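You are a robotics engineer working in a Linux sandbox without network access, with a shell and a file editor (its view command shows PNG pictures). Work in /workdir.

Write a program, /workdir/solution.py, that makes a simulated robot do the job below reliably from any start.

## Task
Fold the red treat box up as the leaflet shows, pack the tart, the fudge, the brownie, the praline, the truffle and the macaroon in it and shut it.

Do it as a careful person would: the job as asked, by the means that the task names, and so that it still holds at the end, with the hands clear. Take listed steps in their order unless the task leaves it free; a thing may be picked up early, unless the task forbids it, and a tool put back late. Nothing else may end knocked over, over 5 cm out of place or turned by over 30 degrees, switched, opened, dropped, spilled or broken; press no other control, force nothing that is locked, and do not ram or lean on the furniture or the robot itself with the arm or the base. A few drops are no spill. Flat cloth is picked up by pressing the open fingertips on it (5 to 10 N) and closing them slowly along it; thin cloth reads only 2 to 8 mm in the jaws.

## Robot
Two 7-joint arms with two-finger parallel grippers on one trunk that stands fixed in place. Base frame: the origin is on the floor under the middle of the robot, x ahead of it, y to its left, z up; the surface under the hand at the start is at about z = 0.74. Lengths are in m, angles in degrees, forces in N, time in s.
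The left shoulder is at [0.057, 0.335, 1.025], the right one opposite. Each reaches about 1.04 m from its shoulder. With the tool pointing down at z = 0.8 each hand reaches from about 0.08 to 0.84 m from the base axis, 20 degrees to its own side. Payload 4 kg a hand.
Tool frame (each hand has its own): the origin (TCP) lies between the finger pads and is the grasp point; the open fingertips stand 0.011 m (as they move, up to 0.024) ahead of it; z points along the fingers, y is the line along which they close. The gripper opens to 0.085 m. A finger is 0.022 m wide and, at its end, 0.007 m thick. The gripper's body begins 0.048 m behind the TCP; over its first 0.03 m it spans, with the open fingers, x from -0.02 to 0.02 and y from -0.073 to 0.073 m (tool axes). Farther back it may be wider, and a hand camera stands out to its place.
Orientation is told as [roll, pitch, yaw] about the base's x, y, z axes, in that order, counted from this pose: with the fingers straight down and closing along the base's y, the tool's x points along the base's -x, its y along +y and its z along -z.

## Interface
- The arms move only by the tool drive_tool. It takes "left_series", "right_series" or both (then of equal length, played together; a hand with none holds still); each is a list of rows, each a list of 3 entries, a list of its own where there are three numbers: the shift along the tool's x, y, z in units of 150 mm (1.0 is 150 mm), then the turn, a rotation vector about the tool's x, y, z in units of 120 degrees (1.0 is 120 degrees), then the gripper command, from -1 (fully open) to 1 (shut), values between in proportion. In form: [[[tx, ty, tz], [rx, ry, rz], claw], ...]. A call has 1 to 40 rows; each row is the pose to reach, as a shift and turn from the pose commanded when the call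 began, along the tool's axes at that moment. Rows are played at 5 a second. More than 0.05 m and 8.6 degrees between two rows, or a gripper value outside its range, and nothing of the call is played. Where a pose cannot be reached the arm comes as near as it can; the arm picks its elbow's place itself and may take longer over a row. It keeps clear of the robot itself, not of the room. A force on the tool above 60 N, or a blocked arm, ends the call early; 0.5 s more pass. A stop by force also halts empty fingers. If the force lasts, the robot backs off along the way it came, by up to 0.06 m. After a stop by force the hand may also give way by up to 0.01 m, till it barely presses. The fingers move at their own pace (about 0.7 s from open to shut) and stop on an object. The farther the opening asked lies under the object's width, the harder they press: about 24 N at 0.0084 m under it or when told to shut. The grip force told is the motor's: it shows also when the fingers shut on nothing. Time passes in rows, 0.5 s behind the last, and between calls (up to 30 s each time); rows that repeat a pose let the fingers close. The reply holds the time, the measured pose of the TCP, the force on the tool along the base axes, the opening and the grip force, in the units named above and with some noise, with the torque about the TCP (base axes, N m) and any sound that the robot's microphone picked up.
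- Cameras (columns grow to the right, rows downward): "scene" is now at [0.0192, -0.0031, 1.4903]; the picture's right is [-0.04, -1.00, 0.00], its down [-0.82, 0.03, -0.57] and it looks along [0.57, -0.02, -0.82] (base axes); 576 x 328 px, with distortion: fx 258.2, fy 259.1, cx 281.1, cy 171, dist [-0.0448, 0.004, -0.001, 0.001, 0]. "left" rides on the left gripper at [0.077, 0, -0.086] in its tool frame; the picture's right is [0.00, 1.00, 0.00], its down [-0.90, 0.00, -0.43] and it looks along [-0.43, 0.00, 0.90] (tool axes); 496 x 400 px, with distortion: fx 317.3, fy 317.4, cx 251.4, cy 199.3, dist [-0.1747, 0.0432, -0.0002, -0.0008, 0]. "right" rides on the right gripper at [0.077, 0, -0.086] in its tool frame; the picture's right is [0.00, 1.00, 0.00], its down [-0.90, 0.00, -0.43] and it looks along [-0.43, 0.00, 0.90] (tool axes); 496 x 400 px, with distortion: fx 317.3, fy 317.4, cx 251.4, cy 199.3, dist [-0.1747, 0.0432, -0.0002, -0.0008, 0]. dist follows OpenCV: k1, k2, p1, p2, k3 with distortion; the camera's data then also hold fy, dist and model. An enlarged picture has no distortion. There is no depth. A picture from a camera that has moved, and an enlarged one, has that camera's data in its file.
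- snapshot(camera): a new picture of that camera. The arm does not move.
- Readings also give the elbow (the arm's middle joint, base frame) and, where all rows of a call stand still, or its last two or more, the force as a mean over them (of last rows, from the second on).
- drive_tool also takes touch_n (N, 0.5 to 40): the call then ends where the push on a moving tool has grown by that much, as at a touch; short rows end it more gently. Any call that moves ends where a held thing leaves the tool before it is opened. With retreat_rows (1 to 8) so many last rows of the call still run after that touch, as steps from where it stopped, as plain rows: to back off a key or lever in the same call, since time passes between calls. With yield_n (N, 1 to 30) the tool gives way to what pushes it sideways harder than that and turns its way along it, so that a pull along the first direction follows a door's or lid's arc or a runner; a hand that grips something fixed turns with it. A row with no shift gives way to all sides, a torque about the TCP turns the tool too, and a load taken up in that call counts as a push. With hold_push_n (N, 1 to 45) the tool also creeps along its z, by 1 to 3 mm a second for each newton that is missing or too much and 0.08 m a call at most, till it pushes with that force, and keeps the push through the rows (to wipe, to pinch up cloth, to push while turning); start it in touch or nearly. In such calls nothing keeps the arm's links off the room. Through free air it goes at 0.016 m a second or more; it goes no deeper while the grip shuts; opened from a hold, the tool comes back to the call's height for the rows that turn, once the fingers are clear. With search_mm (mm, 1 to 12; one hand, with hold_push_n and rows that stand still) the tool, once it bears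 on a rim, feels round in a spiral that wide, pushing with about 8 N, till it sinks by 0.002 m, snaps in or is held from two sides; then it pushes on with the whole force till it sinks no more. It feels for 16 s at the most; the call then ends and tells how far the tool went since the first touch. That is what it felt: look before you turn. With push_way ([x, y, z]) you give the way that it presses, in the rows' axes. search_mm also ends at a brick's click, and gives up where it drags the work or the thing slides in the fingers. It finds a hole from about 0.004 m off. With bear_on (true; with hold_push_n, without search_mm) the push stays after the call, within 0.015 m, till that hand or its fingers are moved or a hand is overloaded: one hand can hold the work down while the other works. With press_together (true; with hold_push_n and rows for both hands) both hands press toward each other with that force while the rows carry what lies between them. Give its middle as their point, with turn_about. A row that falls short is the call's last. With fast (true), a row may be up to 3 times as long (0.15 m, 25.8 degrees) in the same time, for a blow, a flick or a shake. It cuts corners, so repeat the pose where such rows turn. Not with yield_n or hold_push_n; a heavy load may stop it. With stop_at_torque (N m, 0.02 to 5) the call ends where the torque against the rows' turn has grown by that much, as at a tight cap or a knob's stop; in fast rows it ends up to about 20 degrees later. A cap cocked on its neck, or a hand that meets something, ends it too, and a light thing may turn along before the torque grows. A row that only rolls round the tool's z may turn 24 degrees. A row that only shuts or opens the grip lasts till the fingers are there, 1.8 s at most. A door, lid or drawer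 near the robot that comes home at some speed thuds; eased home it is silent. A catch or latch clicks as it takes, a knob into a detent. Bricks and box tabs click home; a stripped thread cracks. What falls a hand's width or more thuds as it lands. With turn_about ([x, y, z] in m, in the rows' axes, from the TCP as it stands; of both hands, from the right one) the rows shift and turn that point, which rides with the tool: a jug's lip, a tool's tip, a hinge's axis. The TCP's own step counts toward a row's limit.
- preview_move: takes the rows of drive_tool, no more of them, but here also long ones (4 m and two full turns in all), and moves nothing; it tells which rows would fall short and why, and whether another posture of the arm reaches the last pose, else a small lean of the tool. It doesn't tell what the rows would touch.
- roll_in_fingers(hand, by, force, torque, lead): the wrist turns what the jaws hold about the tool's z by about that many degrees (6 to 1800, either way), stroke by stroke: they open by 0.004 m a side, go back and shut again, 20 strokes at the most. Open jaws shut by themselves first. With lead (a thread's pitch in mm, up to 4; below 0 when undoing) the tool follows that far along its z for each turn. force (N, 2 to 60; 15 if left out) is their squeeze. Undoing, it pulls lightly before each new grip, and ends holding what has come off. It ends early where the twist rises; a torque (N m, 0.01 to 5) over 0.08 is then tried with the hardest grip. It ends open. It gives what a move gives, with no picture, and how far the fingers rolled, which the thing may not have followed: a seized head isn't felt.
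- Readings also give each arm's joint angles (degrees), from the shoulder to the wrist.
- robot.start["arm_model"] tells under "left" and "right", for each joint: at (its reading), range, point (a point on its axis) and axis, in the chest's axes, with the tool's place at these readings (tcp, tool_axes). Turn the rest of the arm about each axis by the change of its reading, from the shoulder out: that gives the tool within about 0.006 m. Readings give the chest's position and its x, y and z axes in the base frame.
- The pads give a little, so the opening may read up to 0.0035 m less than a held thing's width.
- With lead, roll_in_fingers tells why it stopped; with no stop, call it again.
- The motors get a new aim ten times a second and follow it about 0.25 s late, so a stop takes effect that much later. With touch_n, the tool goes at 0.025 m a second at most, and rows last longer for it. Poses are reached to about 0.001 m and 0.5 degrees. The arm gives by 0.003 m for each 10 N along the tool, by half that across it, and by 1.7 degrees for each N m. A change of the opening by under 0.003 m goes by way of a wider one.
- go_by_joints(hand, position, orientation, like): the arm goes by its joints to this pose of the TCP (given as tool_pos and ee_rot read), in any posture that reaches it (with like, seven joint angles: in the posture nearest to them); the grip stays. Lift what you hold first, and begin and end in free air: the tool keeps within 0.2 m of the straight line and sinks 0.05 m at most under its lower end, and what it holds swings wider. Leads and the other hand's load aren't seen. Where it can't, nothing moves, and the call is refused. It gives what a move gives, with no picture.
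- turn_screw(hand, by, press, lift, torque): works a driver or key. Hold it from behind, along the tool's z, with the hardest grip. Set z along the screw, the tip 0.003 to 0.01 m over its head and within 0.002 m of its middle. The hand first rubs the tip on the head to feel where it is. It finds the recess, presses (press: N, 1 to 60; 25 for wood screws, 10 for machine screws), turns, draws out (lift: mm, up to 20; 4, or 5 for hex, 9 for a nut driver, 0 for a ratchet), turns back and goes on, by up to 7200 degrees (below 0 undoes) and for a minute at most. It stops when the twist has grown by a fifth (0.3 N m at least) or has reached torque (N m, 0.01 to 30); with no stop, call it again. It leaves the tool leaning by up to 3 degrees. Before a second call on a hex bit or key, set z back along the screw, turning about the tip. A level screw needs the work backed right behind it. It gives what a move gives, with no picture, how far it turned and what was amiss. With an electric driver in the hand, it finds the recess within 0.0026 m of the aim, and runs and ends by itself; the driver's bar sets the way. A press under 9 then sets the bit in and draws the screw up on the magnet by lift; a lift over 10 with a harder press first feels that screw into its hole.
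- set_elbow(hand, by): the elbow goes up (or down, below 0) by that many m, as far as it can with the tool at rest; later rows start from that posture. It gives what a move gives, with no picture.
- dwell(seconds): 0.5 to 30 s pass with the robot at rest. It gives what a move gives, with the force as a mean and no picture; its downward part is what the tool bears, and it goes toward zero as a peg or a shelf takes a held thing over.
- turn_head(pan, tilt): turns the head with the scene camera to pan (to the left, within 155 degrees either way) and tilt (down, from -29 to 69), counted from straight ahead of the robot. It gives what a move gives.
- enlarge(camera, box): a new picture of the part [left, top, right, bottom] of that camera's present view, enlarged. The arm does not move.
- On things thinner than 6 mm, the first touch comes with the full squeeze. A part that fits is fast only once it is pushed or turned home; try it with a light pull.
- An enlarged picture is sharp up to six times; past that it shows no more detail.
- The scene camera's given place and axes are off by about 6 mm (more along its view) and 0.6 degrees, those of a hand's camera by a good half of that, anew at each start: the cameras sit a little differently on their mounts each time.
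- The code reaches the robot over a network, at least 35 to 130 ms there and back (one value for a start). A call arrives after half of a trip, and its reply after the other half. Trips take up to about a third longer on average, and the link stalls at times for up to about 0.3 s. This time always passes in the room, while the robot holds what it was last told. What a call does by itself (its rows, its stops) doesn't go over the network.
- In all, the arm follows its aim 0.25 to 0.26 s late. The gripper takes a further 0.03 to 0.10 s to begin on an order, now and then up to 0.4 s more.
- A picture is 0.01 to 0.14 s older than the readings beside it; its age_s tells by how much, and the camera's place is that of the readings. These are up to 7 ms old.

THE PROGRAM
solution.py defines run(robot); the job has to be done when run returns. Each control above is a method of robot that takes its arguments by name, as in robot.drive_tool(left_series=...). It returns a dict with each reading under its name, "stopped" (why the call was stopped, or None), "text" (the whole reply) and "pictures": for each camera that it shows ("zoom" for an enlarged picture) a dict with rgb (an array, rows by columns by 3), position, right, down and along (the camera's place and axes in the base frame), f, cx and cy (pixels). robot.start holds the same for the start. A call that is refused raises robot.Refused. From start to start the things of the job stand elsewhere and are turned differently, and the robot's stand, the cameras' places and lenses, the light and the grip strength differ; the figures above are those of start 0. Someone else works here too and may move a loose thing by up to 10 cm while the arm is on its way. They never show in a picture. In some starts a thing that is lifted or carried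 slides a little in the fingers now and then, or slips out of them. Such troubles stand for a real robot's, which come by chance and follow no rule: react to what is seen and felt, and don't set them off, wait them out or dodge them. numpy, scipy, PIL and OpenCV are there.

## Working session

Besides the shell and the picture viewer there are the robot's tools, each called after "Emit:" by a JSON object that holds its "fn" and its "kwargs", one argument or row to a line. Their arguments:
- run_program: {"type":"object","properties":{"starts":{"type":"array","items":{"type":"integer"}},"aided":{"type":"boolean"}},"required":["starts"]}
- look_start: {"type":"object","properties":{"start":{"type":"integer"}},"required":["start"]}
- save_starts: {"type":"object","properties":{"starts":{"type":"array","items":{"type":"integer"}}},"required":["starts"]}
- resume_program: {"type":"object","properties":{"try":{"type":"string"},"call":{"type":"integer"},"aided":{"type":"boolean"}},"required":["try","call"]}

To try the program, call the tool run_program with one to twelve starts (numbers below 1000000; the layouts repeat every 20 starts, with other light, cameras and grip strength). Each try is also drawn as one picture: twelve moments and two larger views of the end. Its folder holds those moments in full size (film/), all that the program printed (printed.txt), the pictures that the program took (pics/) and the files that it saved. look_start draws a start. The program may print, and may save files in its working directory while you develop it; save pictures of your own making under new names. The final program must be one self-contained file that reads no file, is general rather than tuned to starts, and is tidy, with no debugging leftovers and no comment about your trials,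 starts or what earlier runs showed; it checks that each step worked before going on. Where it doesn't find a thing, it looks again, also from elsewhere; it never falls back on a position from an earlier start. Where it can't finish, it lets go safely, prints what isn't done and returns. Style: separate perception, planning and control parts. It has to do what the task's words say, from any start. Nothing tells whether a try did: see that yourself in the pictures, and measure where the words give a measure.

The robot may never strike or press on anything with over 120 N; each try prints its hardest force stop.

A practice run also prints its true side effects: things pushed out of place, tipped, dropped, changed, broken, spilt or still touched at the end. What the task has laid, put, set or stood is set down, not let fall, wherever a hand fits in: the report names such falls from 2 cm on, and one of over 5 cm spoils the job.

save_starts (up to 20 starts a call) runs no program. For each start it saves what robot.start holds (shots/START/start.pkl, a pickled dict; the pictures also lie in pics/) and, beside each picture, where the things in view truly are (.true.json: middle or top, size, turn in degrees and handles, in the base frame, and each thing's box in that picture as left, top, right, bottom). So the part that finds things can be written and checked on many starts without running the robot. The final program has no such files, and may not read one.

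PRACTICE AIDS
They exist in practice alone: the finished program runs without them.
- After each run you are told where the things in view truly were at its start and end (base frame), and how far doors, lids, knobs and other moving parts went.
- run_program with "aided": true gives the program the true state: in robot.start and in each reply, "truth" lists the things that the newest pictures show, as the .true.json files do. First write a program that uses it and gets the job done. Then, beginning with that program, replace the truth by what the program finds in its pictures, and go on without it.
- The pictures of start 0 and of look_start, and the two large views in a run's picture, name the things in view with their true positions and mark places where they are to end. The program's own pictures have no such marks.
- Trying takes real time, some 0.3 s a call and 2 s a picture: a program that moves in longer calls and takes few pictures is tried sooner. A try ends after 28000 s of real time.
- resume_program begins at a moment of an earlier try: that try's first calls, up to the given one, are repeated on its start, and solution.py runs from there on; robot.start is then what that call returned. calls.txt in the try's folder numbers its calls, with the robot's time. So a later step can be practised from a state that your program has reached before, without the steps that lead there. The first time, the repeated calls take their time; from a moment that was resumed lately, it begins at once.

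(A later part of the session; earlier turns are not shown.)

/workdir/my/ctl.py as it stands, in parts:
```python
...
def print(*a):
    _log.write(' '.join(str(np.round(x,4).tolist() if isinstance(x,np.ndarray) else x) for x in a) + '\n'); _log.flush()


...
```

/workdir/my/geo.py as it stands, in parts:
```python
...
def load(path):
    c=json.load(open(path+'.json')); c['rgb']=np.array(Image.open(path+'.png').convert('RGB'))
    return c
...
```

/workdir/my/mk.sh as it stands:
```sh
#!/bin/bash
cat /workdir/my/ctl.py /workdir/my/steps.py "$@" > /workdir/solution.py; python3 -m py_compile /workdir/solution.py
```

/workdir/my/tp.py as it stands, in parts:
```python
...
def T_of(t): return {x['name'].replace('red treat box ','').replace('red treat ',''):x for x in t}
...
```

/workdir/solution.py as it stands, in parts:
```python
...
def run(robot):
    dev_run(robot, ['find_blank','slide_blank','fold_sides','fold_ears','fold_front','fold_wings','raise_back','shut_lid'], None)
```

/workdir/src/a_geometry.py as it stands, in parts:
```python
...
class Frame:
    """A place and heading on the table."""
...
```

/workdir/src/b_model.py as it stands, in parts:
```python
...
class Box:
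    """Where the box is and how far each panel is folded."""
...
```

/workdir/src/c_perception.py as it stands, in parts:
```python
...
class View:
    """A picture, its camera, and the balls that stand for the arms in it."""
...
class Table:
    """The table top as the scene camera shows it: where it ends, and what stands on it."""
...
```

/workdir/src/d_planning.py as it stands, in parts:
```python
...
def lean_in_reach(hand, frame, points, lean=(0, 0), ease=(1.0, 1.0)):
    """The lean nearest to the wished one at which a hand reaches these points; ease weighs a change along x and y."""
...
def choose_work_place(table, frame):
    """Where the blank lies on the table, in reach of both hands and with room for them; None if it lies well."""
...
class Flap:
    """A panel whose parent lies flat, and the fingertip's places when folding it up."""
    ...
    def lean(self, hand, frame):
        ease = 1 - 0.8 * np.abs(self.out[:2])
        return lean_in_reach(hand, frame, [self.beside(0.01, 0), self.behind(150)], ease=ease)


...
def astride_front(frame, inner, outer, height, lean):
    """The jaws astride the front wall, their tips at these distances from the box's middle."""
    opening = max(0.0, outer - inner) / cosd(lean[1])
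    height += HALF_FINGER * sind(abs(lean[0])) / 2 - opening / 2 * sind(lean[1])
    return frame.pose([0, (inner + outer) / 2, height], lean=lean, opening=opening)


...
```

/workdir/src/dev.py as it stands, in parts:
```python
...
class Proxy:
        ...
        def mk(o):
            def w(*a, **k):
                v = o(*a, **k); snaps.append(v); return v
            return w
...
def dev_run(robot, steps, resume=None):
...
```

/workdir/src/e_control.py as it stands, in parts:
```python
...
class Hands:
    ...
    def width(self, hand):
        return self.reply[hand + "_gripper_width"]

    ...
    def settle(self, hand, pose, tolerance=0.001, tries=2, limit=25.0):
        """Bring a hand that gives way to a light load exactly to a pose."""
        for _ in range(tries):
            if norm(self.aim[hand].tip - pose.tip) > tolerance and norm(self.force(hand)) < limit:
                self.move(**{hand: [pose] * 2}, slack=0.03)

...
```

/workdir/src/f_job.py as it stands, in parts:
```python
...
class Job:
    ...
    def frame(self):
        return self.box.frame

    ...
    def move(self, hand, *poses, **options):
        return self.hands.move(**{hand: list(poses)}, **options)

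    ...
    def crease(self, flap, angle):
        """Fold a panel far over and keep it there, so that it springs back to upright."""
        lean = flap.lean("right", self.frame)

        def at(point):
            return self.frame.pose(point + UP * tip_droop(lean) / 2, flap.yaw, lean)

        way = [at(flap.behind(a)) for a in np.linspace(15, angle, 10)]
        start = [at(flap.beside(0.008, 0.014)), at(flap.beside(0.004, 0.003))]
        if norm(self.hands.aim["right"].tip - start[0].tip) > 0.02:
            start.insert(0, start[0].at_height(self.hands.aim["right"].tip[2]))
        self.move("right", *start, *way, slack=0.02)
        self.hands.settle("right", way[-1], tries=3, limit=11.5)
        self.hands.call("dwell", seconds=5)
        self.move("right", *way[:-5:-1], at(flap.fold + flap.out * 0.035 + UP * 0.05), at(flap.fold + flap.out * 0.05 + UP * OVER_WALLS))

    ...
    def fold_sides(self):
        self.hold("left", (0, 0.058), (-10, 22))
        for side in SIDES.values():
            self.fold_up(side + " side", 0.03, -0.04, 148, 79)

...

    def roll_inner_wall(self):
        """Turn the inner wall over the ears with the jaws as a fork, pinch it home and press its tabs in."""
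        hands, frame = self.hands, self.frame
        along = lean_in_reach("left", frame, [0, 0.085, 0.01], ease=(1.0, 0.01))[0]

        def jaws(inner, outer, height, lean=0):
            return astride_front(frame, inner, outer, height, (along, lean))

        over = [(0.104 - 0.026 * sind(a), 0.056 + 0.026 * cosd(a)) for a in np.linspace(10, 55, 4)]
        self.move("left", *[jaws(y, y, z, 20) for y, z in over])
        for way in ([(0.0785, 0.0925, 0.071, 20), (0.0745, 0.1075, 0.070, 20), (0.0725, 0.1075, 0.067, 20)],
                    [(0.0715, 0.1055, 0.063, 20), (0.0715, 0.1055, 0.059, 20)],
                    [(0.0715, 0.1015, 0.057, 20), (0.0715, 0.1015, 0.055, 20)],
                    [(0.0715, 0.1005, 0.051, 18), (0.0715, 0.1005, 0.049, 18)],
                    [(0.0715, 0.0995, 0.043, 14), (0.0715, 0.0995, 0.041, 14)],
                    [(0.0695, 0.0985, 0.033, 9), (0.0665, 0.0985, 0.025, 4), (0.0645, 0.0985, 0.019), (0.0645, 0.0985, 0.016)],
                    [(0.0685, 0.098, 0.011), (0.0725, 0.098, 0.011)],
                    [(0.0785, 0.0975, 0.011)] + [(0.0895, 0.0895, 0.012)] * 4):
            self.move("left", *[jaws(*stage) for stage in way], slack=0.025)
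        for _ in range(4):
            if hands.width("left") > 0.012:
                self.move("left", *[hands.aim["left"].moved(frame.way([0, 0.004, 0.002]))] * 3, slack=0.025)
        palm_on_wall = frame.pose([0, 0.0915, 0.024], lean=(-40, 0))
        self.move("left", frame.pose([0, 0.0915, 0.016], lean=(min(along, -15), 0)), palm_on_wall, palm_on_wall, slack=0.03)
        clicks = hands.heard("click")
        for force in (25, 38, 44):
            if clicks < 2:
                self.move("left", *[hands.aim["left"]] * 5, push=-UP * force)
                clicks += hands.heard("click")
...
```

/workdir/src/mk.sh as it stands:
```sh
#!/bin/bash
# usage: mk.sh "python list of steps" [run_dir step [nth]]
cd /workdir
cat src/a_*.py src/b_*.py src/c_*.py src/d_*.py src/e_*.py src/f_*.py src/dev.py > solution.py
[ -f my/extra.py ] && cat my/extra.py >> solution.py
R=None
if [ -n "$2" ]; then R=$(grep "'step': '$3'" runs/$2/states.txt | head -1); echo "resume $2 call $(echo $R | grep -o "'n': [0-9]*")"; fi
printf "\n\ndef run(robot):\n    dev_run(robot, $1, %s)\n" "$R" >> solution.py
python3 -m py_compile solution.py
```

View /workdir/my/m1.png

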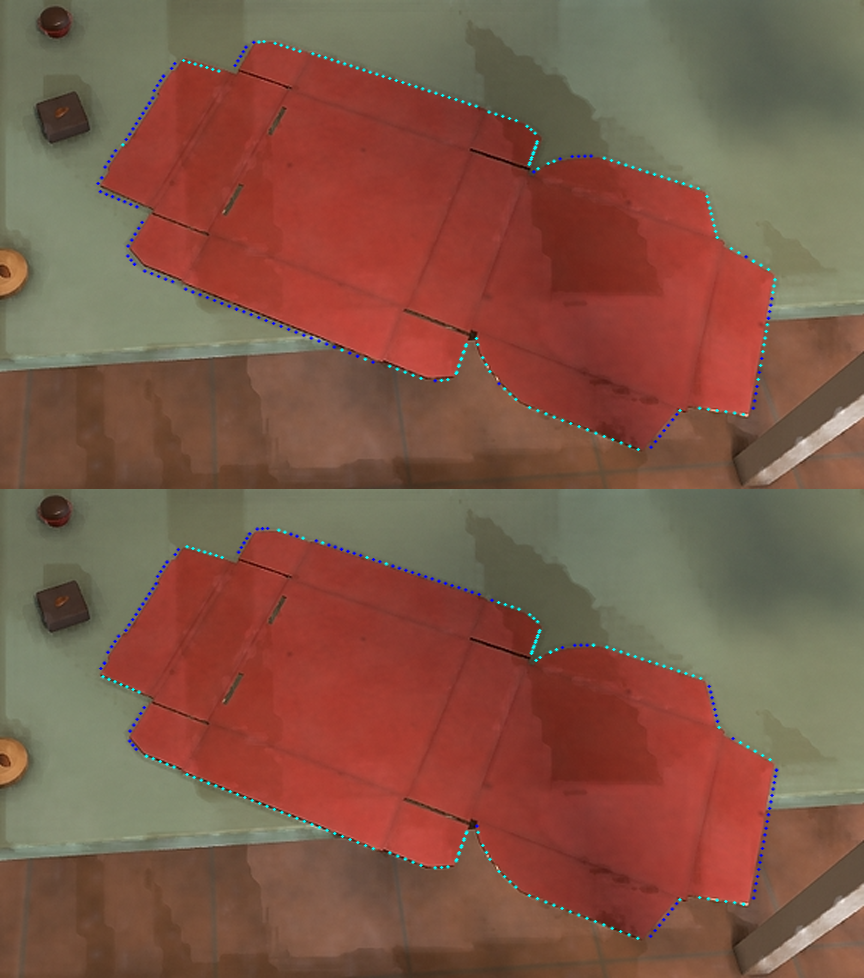

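```bash
cd /workdir; cat > my/t4.py <<'E'
__name__='x'
exec(open('my/tp.py').read()); exec(open('src/d_planning.py').read())
import json
for s in range(20):
    st=pickle.load(open(f'shots/{s}/start.pkl','rb'))
    T=T_of(json.load(open(f'shots/{s}/pics/000_scene.true.json'))['things']); b=T['box']
    if s==0: print(list(T), T.get('leaflet'))
    v=View('scene',st['pictures']['scene'],[],np.zeros(6))
    box=Box(Frame([*b['centre'][:2],.74],b['yaw']%360-180))
    tb=Table(v,box); g=choose_work_place(tb,box.frame) or box.frame
    lf=[t for k,t in T.items() if 'leaf' in k]
    tr=sorted([t['centre'][:2] for k,t in T.items() if k in('tart','fudge','brownie','praline','truffle','macaroon')],key=lambda p:p[1])
    print(s,np.round(box.frame.origin[:2],2),round(box.frame.yaw),'->',np.round(g.origin[:2],3),g.yaw.__round__(),'leaf',lf and np.round(lf[0]['centre'][:2],2),'lean',Flap('near side',.03).lean('right',g),Flap('near side',-.04).lean('right',g),'treats',np.round(tr[:2],2).tolist())
E
python3 my/t4.py
```

```text
['box', 'tart', 'inside', 'fudge', 'brownie', 'praline', 'truffle', 'macaroon', 'front wall', 'right side', 'right front ear', 'wall top', 'inner wall', 'left side', 'back wall', 'left front ear'] None
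0 [ 0.54 -0.17] -32 -> [ 0.545 -0.18 ] -3 leaf [] lean [0. 0.] [0. 0.] treats [[0.47, 0.07], [0.69, 0.14]]
1 [ 0.59 -0.32] -46 -> [ 0.565 -0.29 ] 6 leaf [] lean [0. 0.] [0. 0.] treats [[0.48, -0.03], [0.58, -0.02]]
2 [ 0.44 -0.17] -20 -> [ 0.425 -0.19 ] 0 leaf [ 0.78 -0.21] lean [0. 0.] [0. 8.] treats [[0.65, 0.09], [0.52, 0.1]]
3 [ 0.55 -0.24] -25 -> [ 0.495 -0.22 ] 0 leaf [] lean [0. 0.] [0. 0.] treats [[0.47, 0.04], [0.57, 0.08]]
4 [ 0.54 -0.22] -23 -> [ 0.54 -0.26] 0 leaf [] lean [0. 0.] [0. 0.] treats [[0.71, 0.05], [0.5, 0.12]]
5 [ 0.5  -0.24] -3 -> [ 0.485 -0.2  ] 0 leaf [ 0.8  -0.14] lean [0. 0.] [0. 0.] treats [[0.63, 0.06], [0.45, 0.08]]
6 [ 0.48 -0.21] 11 -> [ 0.44 -0.2 ] 0 leaf [] lean [0. 0.] [0. 6.] treats [[0.35, 0.08], [0.61, 0.08]]
7 [ 0.39 -0.07] -8 -> [ 0.39 -0.16] 0 leaf [ 0.71 -0.1 ] lean [0. 0.] [ 0. 10.] treats [[0.24, 0.08], [0.28, 0.17]]
8 [ 0.52 -0.18] 6 -> [ 0.52 -0.17] 0 leaf [] lean [0. 0.] [0. 0.] treats [[0.65, 0.07], [0.64, 0.17]]
9 [ 0.51 -0.07] -5 -> [ 0.405 -0.16 ] 0 leaf [] lean [0. 0.] [0. 7.] treats [[0.28, 0.12], [0.44, 0.22]]
10 [ 0.45 -0.13] -9 -> [ 0.49 -0.22] -3 leaf [] lean [0. 0.] [0. 0.] treats [[0.6, 0.05], [0.51, 0.14]]
11 [ 0.47 -0.21] 1 -> [ 0.469 -0.21 ] 1 leaf [] lean [0. 0.] [0. 0.] treats [[0.6, 0.04], [0.52, 0.11]]
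12 [ 0.51 -0.09] -28 -> [ 0.515 -0.24 ] 3 leaf [] lean [0. 0.] [0. 0.] treats [[0.61, 0.17], [0.73, 0.19]]
13 [ 0.42 -0.11] 17 -> [ 0.415 -0.2  ] 3 leaf [] lean [0. 2.] [ 1. 13.] treats [[0.36, 0.13], [0.46, 0.16]]
14 [ 0.4  -0.22] 9 -> [ 0.465 -0.17 ] 0 leaf [ 0.81 -0.23] lean [0. 0.] [0. 0.] treats [[0.35, 0.07], [0.55, 0.09]]
15 [ 0.47 -0.32] -3 -> [ 0.385 -0.27 ] 0 leaf [ 0.71 -0.35] lean [ 1. 17.] [ 2. 30.] treats [[0.42, -0.02], [0.64, 0.0]]
16 [ 0.56 -0.22] -18 -> [ 0.505 -0.26 ] 0 leaf [] lean [0. 0.] [0. 0.] treats [[0.38, -0.06], [0.49, 0.03]]
17 [ 0.53 -0.21] 0 -> [ 0.475 -0.17 ] 0 leaf [] lean [0. 0.] [0. 0.] treats [[0.62, 0.06], [0.4, 0.09]]
18 [ 0.6  -0.16] 7 -> [ 0.52 -0.17] 0 leaf [] lean [0. 0.] [0. 0.] treats [[0.77, 0.09], [0.48, 0.1]]
19 [ 0.45 -0.2 ] 5 -> [ 0.43 -0.19] 0 leaf [] lean [0. 0.] [0. 7.] treats [[0.29, 0.07], [0.43, 0.11]]
```

```bash
cd /workdir; python3 - <<'E'
import re
p='src/f_job.py'; s=open(p).read()
a=s.index("    def roll_inner_wall(self):"); b=s.index("        for _ in range(4):\n            if hands.width(\"left\") > 0.012")
s=s[:a]+'''    def roll_inner_wall(self):
        """Turn the inner wall over the ears with the jaws as a fork, pinch it home and press its tabs in."""
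        hands, frame = self.hands, self.frame
        along = lean_in_reach("left", frame, [0, 0.085, 0.01], ease=(1.0, 0.01))[0]

        def jaws(inner, outer, height, lean=0):
            return astride_front(frame, inner, outer, height, (along, lean))

        for way in ([(0.105, 0.112, 0.090, 12), (0.087, 0.108, 0.092, 20), (0.073, 0.105, 0.083, 20), (0.065, 0.104, 0.072, 22)],
                    [(0.0685, 0.102, 0.0625, 22)] * 2,
                    [(0.073, 0.101, 0.056, 22)] * 2,
                    [(0.076, 0.1005, 0.050, 22)] * 2,
                    [(0.078, 0.0995, 0.044, 20)] * 2,
                    [(0.077, 0.0995, 0.036, 14)] * 2,
                    [(0.0715, 0.0985, 0.028, 8), (0.0665, 0.0985, 0.020, 3), (0.0645, 0.0985, 0.016)],
                    [(0.0685, 0.098, 0.011), (0.0725, 0.098, 0.011)],
                    [(0.0785, 0.0975, 0.011)] + [(0.0895, 0.0895, 0.012)] * 4):
            if self.move("left", *[jaws(*stage) for stage in way], slack=0.025):
                self.move("left", *[jaws(*way[-1])] * 2, slack=0.025)
'''+s[b:]
s=s.replace('self.hands.settle("right", way[-1], tries=3, limit=11.5)','self.hands.settle("right", way[-1], tries=3)').replace('0.03, -0.04, 148, 79)','0.03, -0.04, 150, 82)')
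open(p,'w').write(s)
E
src/mk.sh "['fold_front']" 040_start7 fold_front; sed -n 100,108p runs/040_start7/calls.txt | cut -c1-150
```

```text
resume 040_start7 call 'n': 104
100 147.8 s snapshot
101 150.0 s drive_tool
102 151.2 s drive_tool
103 151.2 s enlarge
104 151.2 s snapshot
105 153.1 s drive_tool
106 154.4 s drive_tool
107 155.8 s drive_tool
108 156.5 s drive_tool
```

```bash
cd /workdir; cat > src/mk.sh <<'E'
#!/bin/bash
# usage: mk.sh "python list of steps" [step run_dir...]
cd /workdir
cat src/a_*.py src/b_*.py src/c_*.py src/d_*.py src/e_*.py src/f_*.py src/dev.py > solution.py
[ -f my/extra.py ] && cat my/extra.py >> solution.py
steps=$1; step=$2; shift; shift; S=""
for d in "$@"; do
  R=$(grep "'step': '$step'" runs/$d/states.txt | head -1); n=$(echo $R | grep -o "'n': [0-9]*" | cut -c6-)
  t=$(awk -v n=$n '$1==n{print $2}' runs/$d/calls.txt); echo "resume $d call $n t $t"; S="$S ($t, $R),"
done
printf "\n\ndef run(robot):\n    S = [%s]\n    dev_run(robot, $steps, min(S, key=lambda s: abs(s[0] - robot.start['time']))[1] if S else None)\n" "$S" >> solution.py
python3 -m py_compile solution.py
E
src/mk.sh "['fold_front']" fold_front 040_start7 040_start17 040_start1
```

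```text
resume 040_start7 call 104 t 151.2
resume 040_start17 call 105 t 158.7
resume 040_start1 call 120 t 182.8
```

Emit:
{"fn": "resume_program", "kwargs": {
  "try": "040_start7",
  "call": 104,
  "aided": true
}}

```text
start 7: the program ran to its end; ended at 200 s after 33 calls; force stops 0; side effects: treats is still touched; treats front is still touched; treats roll is still touched; treats inner is still touched; picture: runs/041_start7/film.png
truly, at the start (base frame, m): red treat box middle [0.392, -0.073, 0.741], turned 172.0 degrees; tart middle [0.493, 0.206, 0.749], turned 84.0 degrees; red treat box inside top [0.392, -0.075, 0.743], turned 172.0 degrees; fudge middle [0.359, 0.362, 0.749], turned -80.0 degrees; brownie middle [0.243, 0.082, 0.749], turned 68.0 degrees; praline middle [0.385, 0.229, 0.748], turned 122.0 degrees; truffle middle [0.584, 0.225, 0.753], turned 52.0 degrees; macaroon middle [0.283, 0.174, 0.752], turned -164.0 degrees; red treat box left side middle [0.51, -0.089, 0.741], turned to 0.0 degrees (shut 90.0, open 0.0); red treat box left front ear middle [0.526, 0.033, 0.741], turned to -0.0 degrees (shut 90.0, open 0.0); red treat box front wall middle [0.409, 0.05, 0.741], turned to -0.0 degrees (shut 90.0, open 0.0); red treat box wall top middle [0.413, 0.081, 0.741], turned to -0.0 degrees (shut 90.0, open 0.0); red treat box left back ear middle [0.494, -0.21, 0.741], turned to 0.0 degrees (shut 90.0, open 0.0); box leaflet middle [0.711, -0.097, 0.873], turned -86.0 degrees; red treat box back wall middle [0.376, -0.196, 0.741], turned to -0.0 degrees (shut 90.0, open 0.0); red treat box inner wall middle [0.417, 0.111, 0.741], turned to -0.0 degrees (shut 90.0, open 0.0)
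truly, at the end (base frame, m): red treat box middle [0.392, -0.15, 0.741], turned -179.0 degrees; tart middle [0.493, 0.206, 0.749], turned 84.0 degrees; red treat box inside top [0.392, -0.152, 0.743], turned -179.0 degrees; fudge middle [0.359, 0.362, 0.749], turned -80.0 degrees; brownie middle [0.243, 0.082, 0.749], turned 68.0 degrees; praline middle [0.385, 0.229, 0.748], turned 122.0 degrees; truffle middle [0.584, 0.225, 0.753], turned 52.0 degrees; macaroon middle [0.283, 0.174, 0.752], turned -164.0 degrees; red treat box front wall middle [0.39, -0.054, 0.769], turned to 90.0 degrees (shut 90.0, open 0.0); red treat box inner wall middle [0.391, -0.06, 0.771], turned to 101.3 degrees (shut 90.0, open 0.0); red treat box wall top middle [0.39, -0.057, 0.797], turned to 79.1 degrees (shut 90.0, open 0.0); red treat box right front ear middle [0.328, -0.058, 0.77], turned to 89.6 degrees (shut 90.0, open 0.0); red treat box back wall middle [0.395, -0.274, 0.742], turned to 0.3 degrees (shut 90.0, open 0.0); red treat box left back ear middle [0.457, -0.246, 0.77], turned to 83.4 degrees (shut 90.0, open 0.0); red treat box right back ear middle [0.331, -0.248, 0.77], turned to 83.7 degrees (shut 90.0, open 0.0); red treat box left front ear middle [0.453, -0.056, 0.77], turned to 89.6 degrees (shut 90.0, open 0.0)
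truly, parts that move: red treat box left side turns from 90 (shut) to 0 (open) degrees: 0 at the start, 0 to 145.9 on the way, 85.4 at the end; red treat box left front ear turns from 90 (shut) to 0 (open) degrees: -0 at the start, -26.3 to 159.1 on the way, 89.6 at the end; red treat box front wall turns from 90 (shut) to 0 (open) degrees: -0 at the start, -0 to 91.2 on the way, 90 at the end; red treat box wall top turns from 90 (shut) to 0 (open) degrees: -0 at the start, -0.4 to 80.4 on the way, 79.1 at the end; red treat box left back ear turns from 90 (shut) to 0 (open) degrees: 0 at the start, -26.3 to 158.2 on the way, 83.4 at the end; red treat box back wall turns from 90 (shut) to 0 (open) degrees: -0 at the start, -0 to 3.2 on the way, 0.3 at the end; red treat box inner wall turns from 90 (shut) to 0 (open) degrees: -0 at the start, -0 to 123.8 on the way, 101.3 at the end; red treat box lid flap turns from 90 (shut) to 0 (open) degrees: 0 at the start, 0 to 0.2 on the way, 0.2 at the end
```

```bash
cd /workdir; sed -n '/^SV1 /,$p' runs/041_start7/log.txt | cut -c1-230
```

```text
SV1 #116 moved(1,-0,-0.2) err(-0,1,0.3) fbe=83 ffe=81? fs=85 fw=1 iw=14/10 nbe=84 nfe=83? ns=84 wt=-0/5 ag 0.91/289 pics 2 cpu 0.6
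  raise_front #117 t172 L(-1,124,76)F(1,1,3) R(1,-57,2)F(0,-7,32) | fbe=83 ffe=85 fw=69 iw=21 nbe=84 nfe=85 wt=16 box(-0,1,0)
  roll_inner_wall #118 t173 L(1,82,66)F(0,-0,4)w43 R(1,-57,2)F(-0,-6,31) | fbe=83 ffe=96 fw=91 iw=32 nbe=84 nfe=96 wt=36 box(-0,1,0)
  roll_inner_wall #119 t174 L(1,85,58)F(-0,-1,7)w36 R(1,-57,2)F(-1,-7,33) | fbe=83 ffe=89 fw=87 iw=47 nbe=84 nfe=90 wt=41 box(-0,1,0)
  roll_inner_wall #120 t176 L(1,88,53)F(0,1,4)w33 R(1,-57,2)F(1,-7,32) | fbe=83 ffe=95 fw=91 iw=64 nbe=84 nfe=95 wt=33 box(-0,1,0) stopped in row 2 (left hand): the held thing left the tool; the commanded pose is now the measured 
  roll_inner_wall #121 t177 L(1,86,53)F(-1,2,7)w30 R(1,-57,2)F(-1,-6,32) | fbe=83 ffe=96 fw=91 iw=65 nbe=84 nfe=95 wt=34 box(-0,1,0)
  roll_inner_wall #122 t178 L(1,86,50)F(-2,-0,14)w27 R(1,-57,2)F(-1,-6,33) | fbe=83 ffe=94 fw=91 iw=78 nbe=84 nfe=94 wt=30 box(-0,1,0)
  roll_inner_wall #123 t179 L(1,86,48)F(-4,4,28)w24 R(1,-56,2)F(-0,-7,32) | fbe=83 ffe=93 fw=91 iw=90 nbe=84 nfe=93 wt=28 box(-0,1,0)
  roll_inner_wall #124 t180 L(2,86,44)F(-5,5,47)w26 R(1,-56,2)F(0,-6,32) | fbe=83 ffe=92 fw=91 iw=97 nbe=84 nfe=92 wt=29 box(-0,1,0)
  roll_inner_wall #125 t181 L(1,81,2)F(3,-3,21)w37 R(1,-56,2)F(-1,-7,32) | fbe=83 ffe=90 fw=89 iw=111 nbe=84 nfe=90 wt=33 box(-0,2,0)
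  roll_inner_wall #126 t182 L(-1,84,2)F(3,-9,4)w34 R(0,-54,2)F(-1,-2,32) | fbe=83 ffe=90 fw=89 iw=114 nbe=84 nfe=90 wt=34 box(-2,4,0)
  roll_inner_wall #127 t184 L(-4,91,4)F(3,-11,-8)w28 R(-1,-50,3)F(-1,4,35) | bw=1 fbe=83 ffe=90 fw=90 iw=118 nbe=84 nfe=90 wt=39 box(-3,7,1)
  roll_inner_wall #128 t185 L(-4,99,6)F(2,-4,-5)w14 R(-1,-50,3)F(-2,5,31) | bw=1 fbe=83 ffe=90 fw=90 iw=124 nbe=84 nfe=90 wt=51 box(-3,7,1)
  roll_inner_wall #129 t186 L(-4,101,7)F(4,-11,-9)w10 R(-1,-50,3)F(-3,5,33) | bw=1 fbe=83 ffe=90 fw=90 iw=122 nbe=84 nfe=90 wt=58 box(-3,8,1)
  roll_inner_wall #130 t190 L(-2,100,20)F(6,-5,-12)w10 R(-1,-50,4)F(-3,5,34) | bw=3 fbe=83 ffe=90 fw=90 iw=120 nbe=84 nfe=90 wt=59 box(-4,8,1)
  roll_inner_wall #131 t191 L(0,100,10)F(-0,2,23)w9 R(-1,-51,2)F(-3,2,36) | fbe=83 ffe=90 fw=90 iw=117 nbe=84 nfe=90 wt=63 box(-3,7,1)
  roll_inner_wall #132 t193 L(0,100,9)F(-7,7,35)w9 R(-1,-51,2)F(-2,3,30) | fbe=83 ffe=90 fw=90 iw=106 nbe=84 nfe=90 wt=74 box(-3,7,1)
  roll_inner_wall #133 t194 L(1,100,9)F(-5,7,44)w9 R(-1,-51,2)F(-1,1,34) | fbe=83 ffe=90 fw=90 iw=100 nbe=84 nfe=90 wt=80 box(-3,7,1)
  press #134 t196 L(3,99,11)F(-3,9,-4)w9 R(-0,-52,3)F(-2,1,35) | fbe=83 ffe=90 fw=90 iw=100 nbe=84 nfe=90 wt=80 box(-1,6,0) heard: click, click
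  press #135 t197 L(2,99,10)F(5,-2,-6)w9 R(-0,-52,3)F(-1,2,32) | fbe=83 ffe=90 fw=90 iw=100 nbe=84 nfe=90 wt=80 box(-2,6,0)
  press #136 t198 L(2,99,10)F(-1,-3,2)w10 R(-0,-52,3)F(-1,1,32) | fbe=83 ffe=90 fw=90 iw=101 nbe=84 nfe=90 wt=80 box(-2,6,0)
  press #137 t200 L(3,99,10)F(-3,-0,1)w9 R(-0,-52,3)F(-0,1,34) | fbe=83 ffe=90 fw=90 iw=101 nbe=84 nfe=90 wt=79 box(-2,6,0)
FAIL Failure("the inner wall's tabs do not click home") fold_front:1071 <- dev_run:1228 J 91,50,27,115,67,19,-140 -29,47,-42,127,34,16,-34
```

Emit:
{"fn": "resume_program", "kwargs": {
  "try": "040_start17",
  "call": 105,
  "aided": true
}}

```text
start 17: the program ran to its end; ended at 213 s after 37 calls; force stops 0; side effects: none; picture: runs/042_start17/film.png
truly, at the start (base frame, m): red treat box middle [0.527, -0.206, 0.741], turned -180.0 degrees; tart middle [0.404, 0.087, 0.749], turned 153.0 degrees; red treat box inside top [0.527, -0.208, 0.743], turned -180.0 degrees; fudge middle [0.56, 0.177, 0.749], turned -145.0 degrees; brownie middle [0.401, 0.225, 0.749], turned -163.0 degrees; praline middle [0.539, 0.277, 0.748], turned 130.0 degrees; truffle middle [0.619, 0.058, 0.753], turned -115.0 degrees; macaroon middle [0.625, 0.31, 0.752], turned 7.0 degrees; red treat box front wall middle [0.527, -0.082, 0.741], turned to -0.0 degrees (shut 90.0, open 0.0); red treat box wall top middle [0.527, -0.051, 0.741], turned to -0.0 degrees (shut 90.0, open 0.0); red treat box right side middle [0.408, -0.207, 0.741], turned to 0.0 degrees (shut 90.0, open 0.0); red treat box right front ear middle [0.408, -0.084, 0.741], turned to -0.0 degrees (shut 90.0, open 0.0); red treat box left side middle [0.647, -0.206, 0.741], turned to 0.0 degrees (shut 90.0, open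 0.0); red treat box inner wall middle [0.526, -0.021, 0.741], turned to -0.0 degrees (shut 90.0, open 0.0); red treat box left front ear middle [0.646, -0.083, 0.741], turned to -0.0 degrees (shut 90.0, open 0.0); red treat box back wall middle [0.528, -0.331, 0.741], turned to -0.0 degrees (shut 90.0, open 0.0)
truly, at the end (base frame, m): red treat box middle [0.496, -0.068, 0.741], turned 180.0 degrees; tart middle [0.404, 0.087, 0.749], turned 153.0 degrees; red treat box inside top [0.496, -0.069, 0.743], turned 180.0 degrees; truffle middle [0.619, 0.058, 0.753], turned -115.0 degrees; red treat box wall top middle [0.497, 0.026, 0.797], turned to 78.2 degrees (shut 90.0, open 0.0); red treat box inner wall middle [0.497, 0.022, 0.771], turned to 100.8 degrees (shut 90.0, open 0.0); red treat box front wall middle [0.497, 0.029, 0.769], turned to 89.6 degrees (shut 90.0, open 0.0); red treat box right front ear middle [0.434, 0.026, 0.77], turned to 89.6 degrees (shut 90.0, open 0.0); red treat box left front ear middle [0.56, 0.025, 0.77], turned to 89.6 degrees (shut 90.0, open 0.0); red treat box right side middle [0.404, -0.067, 0.769], turned to 88.8 degrees (shut 90.0, open 0.0); red treat box right lid wing middle [0.386, -0.314, 0.742], turned to 0.2 degrees (shut 90.0, open 0.0); red treat box lid flap middle [0.495, -0.425, 0.742], turned to 0.1 degrees (shut 90.0, open 0.0); red treat box left side middle [0.588, -0.068, 0.769], turned to 88.8 degrees (shut 90.0, open 0.0); red treat box lid middle [0.495, -0.311, 0.741], turned to -0.0 degrees (shut 90.0, open 0.0); red treat box right back ear middle [0.433, -0.165, 0.77], turned to 82.3 degrees (shut 90.0, open 0.0); red treat box left back ear middle [0.559, -0.164, 0.77], turned to 84.8 degrees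 (shut 90.0, open 0.0)
truly, parts that move: red treat box front wall turns from 90 (shut) to 0 (open) degrees: -0 at the start, -0 to 90.9 on the way, 89.6 at the end; red treat box wall top turns from 90 (shut) to 0 (open) degrees: -0 at the start, -0.2 to 79.9 on the way, 78.2 at the end; red treat box right side turns from 90 (shut) to 0 (open) degrees: 0 at the start, 0 to 146.9 on the way, 88.8 at the end; red treat box right front ear turns from 90 (shut) to 0 (open) degrees: -0 at the start, -27.9 to 160 on the way, 89.6 at the end; red treat box left side turns from 90 (shut) to 0 (open) degrees: 0 at the start, 0 to 144.4 on the way, 88.8 at the end; red treat box inner wall turns from 90 (shut) to 0 (open) degrees: -0 at the start, -0 to 123.3 on the way, 100.8 at the end; red treat box left front ear turns from 90 (shut) to 0 (open) degrees: -0 at the start, -22.3 to 157.3 on the way, 89.6 at the end; red treat box back wall turns from 90 (shut) to 0 (open) degrees: -0 at the start, -0 to 4.3 on the way, 0 at the end
```

```bash
cd /workdir; sed -n '/^SV1 /,$p' runs/042_start17/log.txt | cut -c1-230; ls runs/041_start7 runs/041_start7/film
```

```text
SV1 #116 moved(1,-0,-0.3) err(-1,-0,0.3) fbe=85 ffe=81? fs=85 fw=-1 iw=15 nbe=82 nfe=85? ns=86 wt=1 ag 0.86/293 pics 2 cpu 0.6
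  raise_front #117 t178 L(0,125,76)F(-0,1,3) R(1,-55,3)F(-0,-6,32) | fbe=85 ffe=85 fw=68 iw=27 nbe=82 nfe=86 wt=10 box(-1,-0,0)
  roll_inner_wall #118 t180 L(0,82,67)F(-0,0,4)w42 R(1,-55,3)F(-1,-6,32) | fbe=85 ffe=93 fw=91 iw=44 nbe=82 nfe=95 wt=25 box(-1,-0,0)
  roll_inner_wall #119 t181 L(0,84,56)F(1,-1,4)w37 R(1,-55,3)F(-1,-5,32) | fbe=85 ffe=89 fw=86 iw=67 nbe=82 nfe=89 wt=27 box(-1,-0,0)
  roll_inner_wall #120 t182 L(0,86,54)F(1,1,2)w32 R(1,-55,3)F(-1,-5,32) | fbe=85 ffe=89 fw=87 iw=78 nbe=82 nfe=89 wt=23 box(-1,-0,0) stopped in row 2 (left hand): the held thing left the tool; the commanded pose is now the measure
  roll_inner_wall #121 t183 L(0,86,52)F(0,-0,5)w31 R(1,-55,3)F(-1,-5,33) | fbe=85 ffe=89 fw=87 iw=83 nbe=82 nfe=89 wt=23 box(-1,-0,0)
  roll_inner_wall #122 t184 L(0,86,49)F(-1,-3,9)w29 R(1,-55,3)F(-0,-5,32) | fbe=85 ffe=89 fw=88 iw=93 nbe=82 nfe=89 wt=19 box(-1,-0,0)
  roll_inner_wall #123 t185 L(1,86,45)F(-1,-3,14)w25 R(1,-55,3)F(-1,-5,32) | fbe=85 ffe=90 fw=89 iw=106 nbe=82 nfe=90 wt=18 box(-1,-0,0)
  roll_inner_wall #124 t186 L(1,86,41)F(-3,-3,26)w26 R(1,-55,3)F(-1,-5,32) | fbe=85 ffe=90 fw=89 iw=108 nbe=82 nfe=90 wt=24 box(-1,1,0)
  roll_inner_wall #125 t188 L(-1,81,4)F(3,-9,5)w37 R(0,-53,3)F(-1,-5,32) | fbe=85 ffe=90 fw=89 iw=114 nbe=82 nfe=90 wt=30 box(-1,1,0)
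  roll_inner_wall #126 t189 L(-4,87,2)F(3,-11,-1)w34 R(-0,-49,3)F(-2,2,32) | fbe=85 ffe=90 fw=90 iw=117 nbe=82 nfe=90 wt=31 box(-3,6,0)
  roll_inner_wall #127 t190 L(-2,93,8)F(-2,-6,-2)w23 R(-0,-48,4)F(-0,4,32) | bw=2 fbe=85 ffe=90 fw=90 iw=123 nbe=82 nfe=90 wt=40 box(-2,7,0)
  roll_inner_wall #128 t192 L(-2,100,10)F(-2,-5,-3)w11 R(-0,-48,4)F(-1,3,32) | bw=2 fbe=85 ffe=90 fw=91 iw=123 nbe=82 nfe=90 wt=55 box(-2,7,0)
  roll_inner_wall #129 t194 L(3,97,25)F(-1,2,-6)w11 R(1,-50,5)F(0,1,31) | bw=4 fbe=85 ffe=90 fw=90 iw=120 nbe=82 nfe=90 wt=59 box(0,5,-1)
  roll_inner_wall #130 t195 L(5,97,11)F(-6,12,17)w10 R(1,-51,3)F(0,-1,31) | fbe=85 ffe=90 fw=90 iw=119 nbe=82 nfe=90 wt=60 box(1,4,-1)
  roll_inner_wall #131 t197 L(5,96,11)F(-11,18,36)w10 R(1,-51,3)F(2,-1,31) | fbe=85 ffe=90 fw=90 iw=112 nbe=82 nfe=90 wt=68 box(1,4,-1)
  roll_inner_wall #132 t198 L(6,97,10)F(-12,15,42)w10 R(1,-51,3)F(2,-0,29) | fbe=85 ffe=90 fw=90 iw=101 nbe=82 nfe=90 wt=80 box(1,4,-2) heard: click, click
  press #133 t200 L(6,97,10)F(-0,4,1)w10 R(1,-51,3)F(1,-0,30) | fbe=85 ffe=90 fw=90 iw=100 nbe=82 nfe=90 wt=80 box(1,4,-2)
  press #134 t201 L(6,97,10)F(2,2,0)w10 R(1,-51,3)F(0,-1,30) | fbe=85 ffe=90 fw=90 iw=100 nbe=82 nfe=90 wt=80 box(1,4,-2)
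  press #135 t202 L(6,97,10)F(1,-2,3)w10 R(1,-51,3)F(0,-1,33) | fbe=85 ffe=90 fw=90 iw=100 nbe=82 nfe=90 wt=80 box(1,4,-2)
  press #136 t204 L(6,97,10)F(-1,-0,3)w10 R(1,-51,3)F(0,-1,33) | fbe=85 ffe=90 fw=90 iw=101 nbe=82 nfe=90 wt=80 box(1,4,-1)
  press #137 t205 L(7,97,11)F(0,-1,1)w9 R(2,-50,7)F(-1,-1,1) | fbe=85 ffe=90 fw=90 iw=101 nbe=82 nfe=90 wt=80 box(4,4,0)
  let_go #138 t207 L(7,97,11)F(0,-0,3)w9 R(2,-50,90)F(0,-0,-0) | fbe=85 ffe=90 fw=90 iw=101 nbe=82 nfe=90 ns=89 wt=80 box(4,4,0)
SV2 #139 moved(4,3,0.1) err(0,0,0.3) fbe=84 ffe=90 fs=89? fw=90 iw=98/101 nbe=81 nfe=90 ns=89 wt=82/80 ag 0.94/135 pics 1 cpu 0.2
  fold_front #140 t210 L(3,204,10)F(-1,-0,0)w9 R(-3,-53,90)F(-0,0,-0) | ffe=90 fw=90 iw=101 nbe=82 nfe=90 ns=89 wt=80 box(-0,110,0)
  fold_front #141 t212 L(3,94,16)F(0,-0,1)w30 R(-3,-163,90)F(-0,-1,-1) | ffe=90 fw=90 iw=101 nbe=82 nfe=90 ns=89 wt=78 box(-0,0,0)
  fold_front #142 t213 L(2,93,90)F(-1,0,0)w30 R(-99,-340,99)F(1,0,-1) | ffe=90 fw=90 iw=101 nfe=90 ns=89 wt=78 box(-0,0,0)
DONE t213 at 496,-68,740 -0.3
runs/041_start7:
calls.txt
film
film.png
log.txt
pics
printed.txt
solution.py
states.txt
sv01.pkl

runs/041_start7/film:
00_0s.png
01_21s.png
02_33s.png
03_53s.png
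04_68s.png
05_88s.png
06_99s.png
07_120s.png
08_135s.png
09_151s.png
10_172s.png
11_200s.png
```

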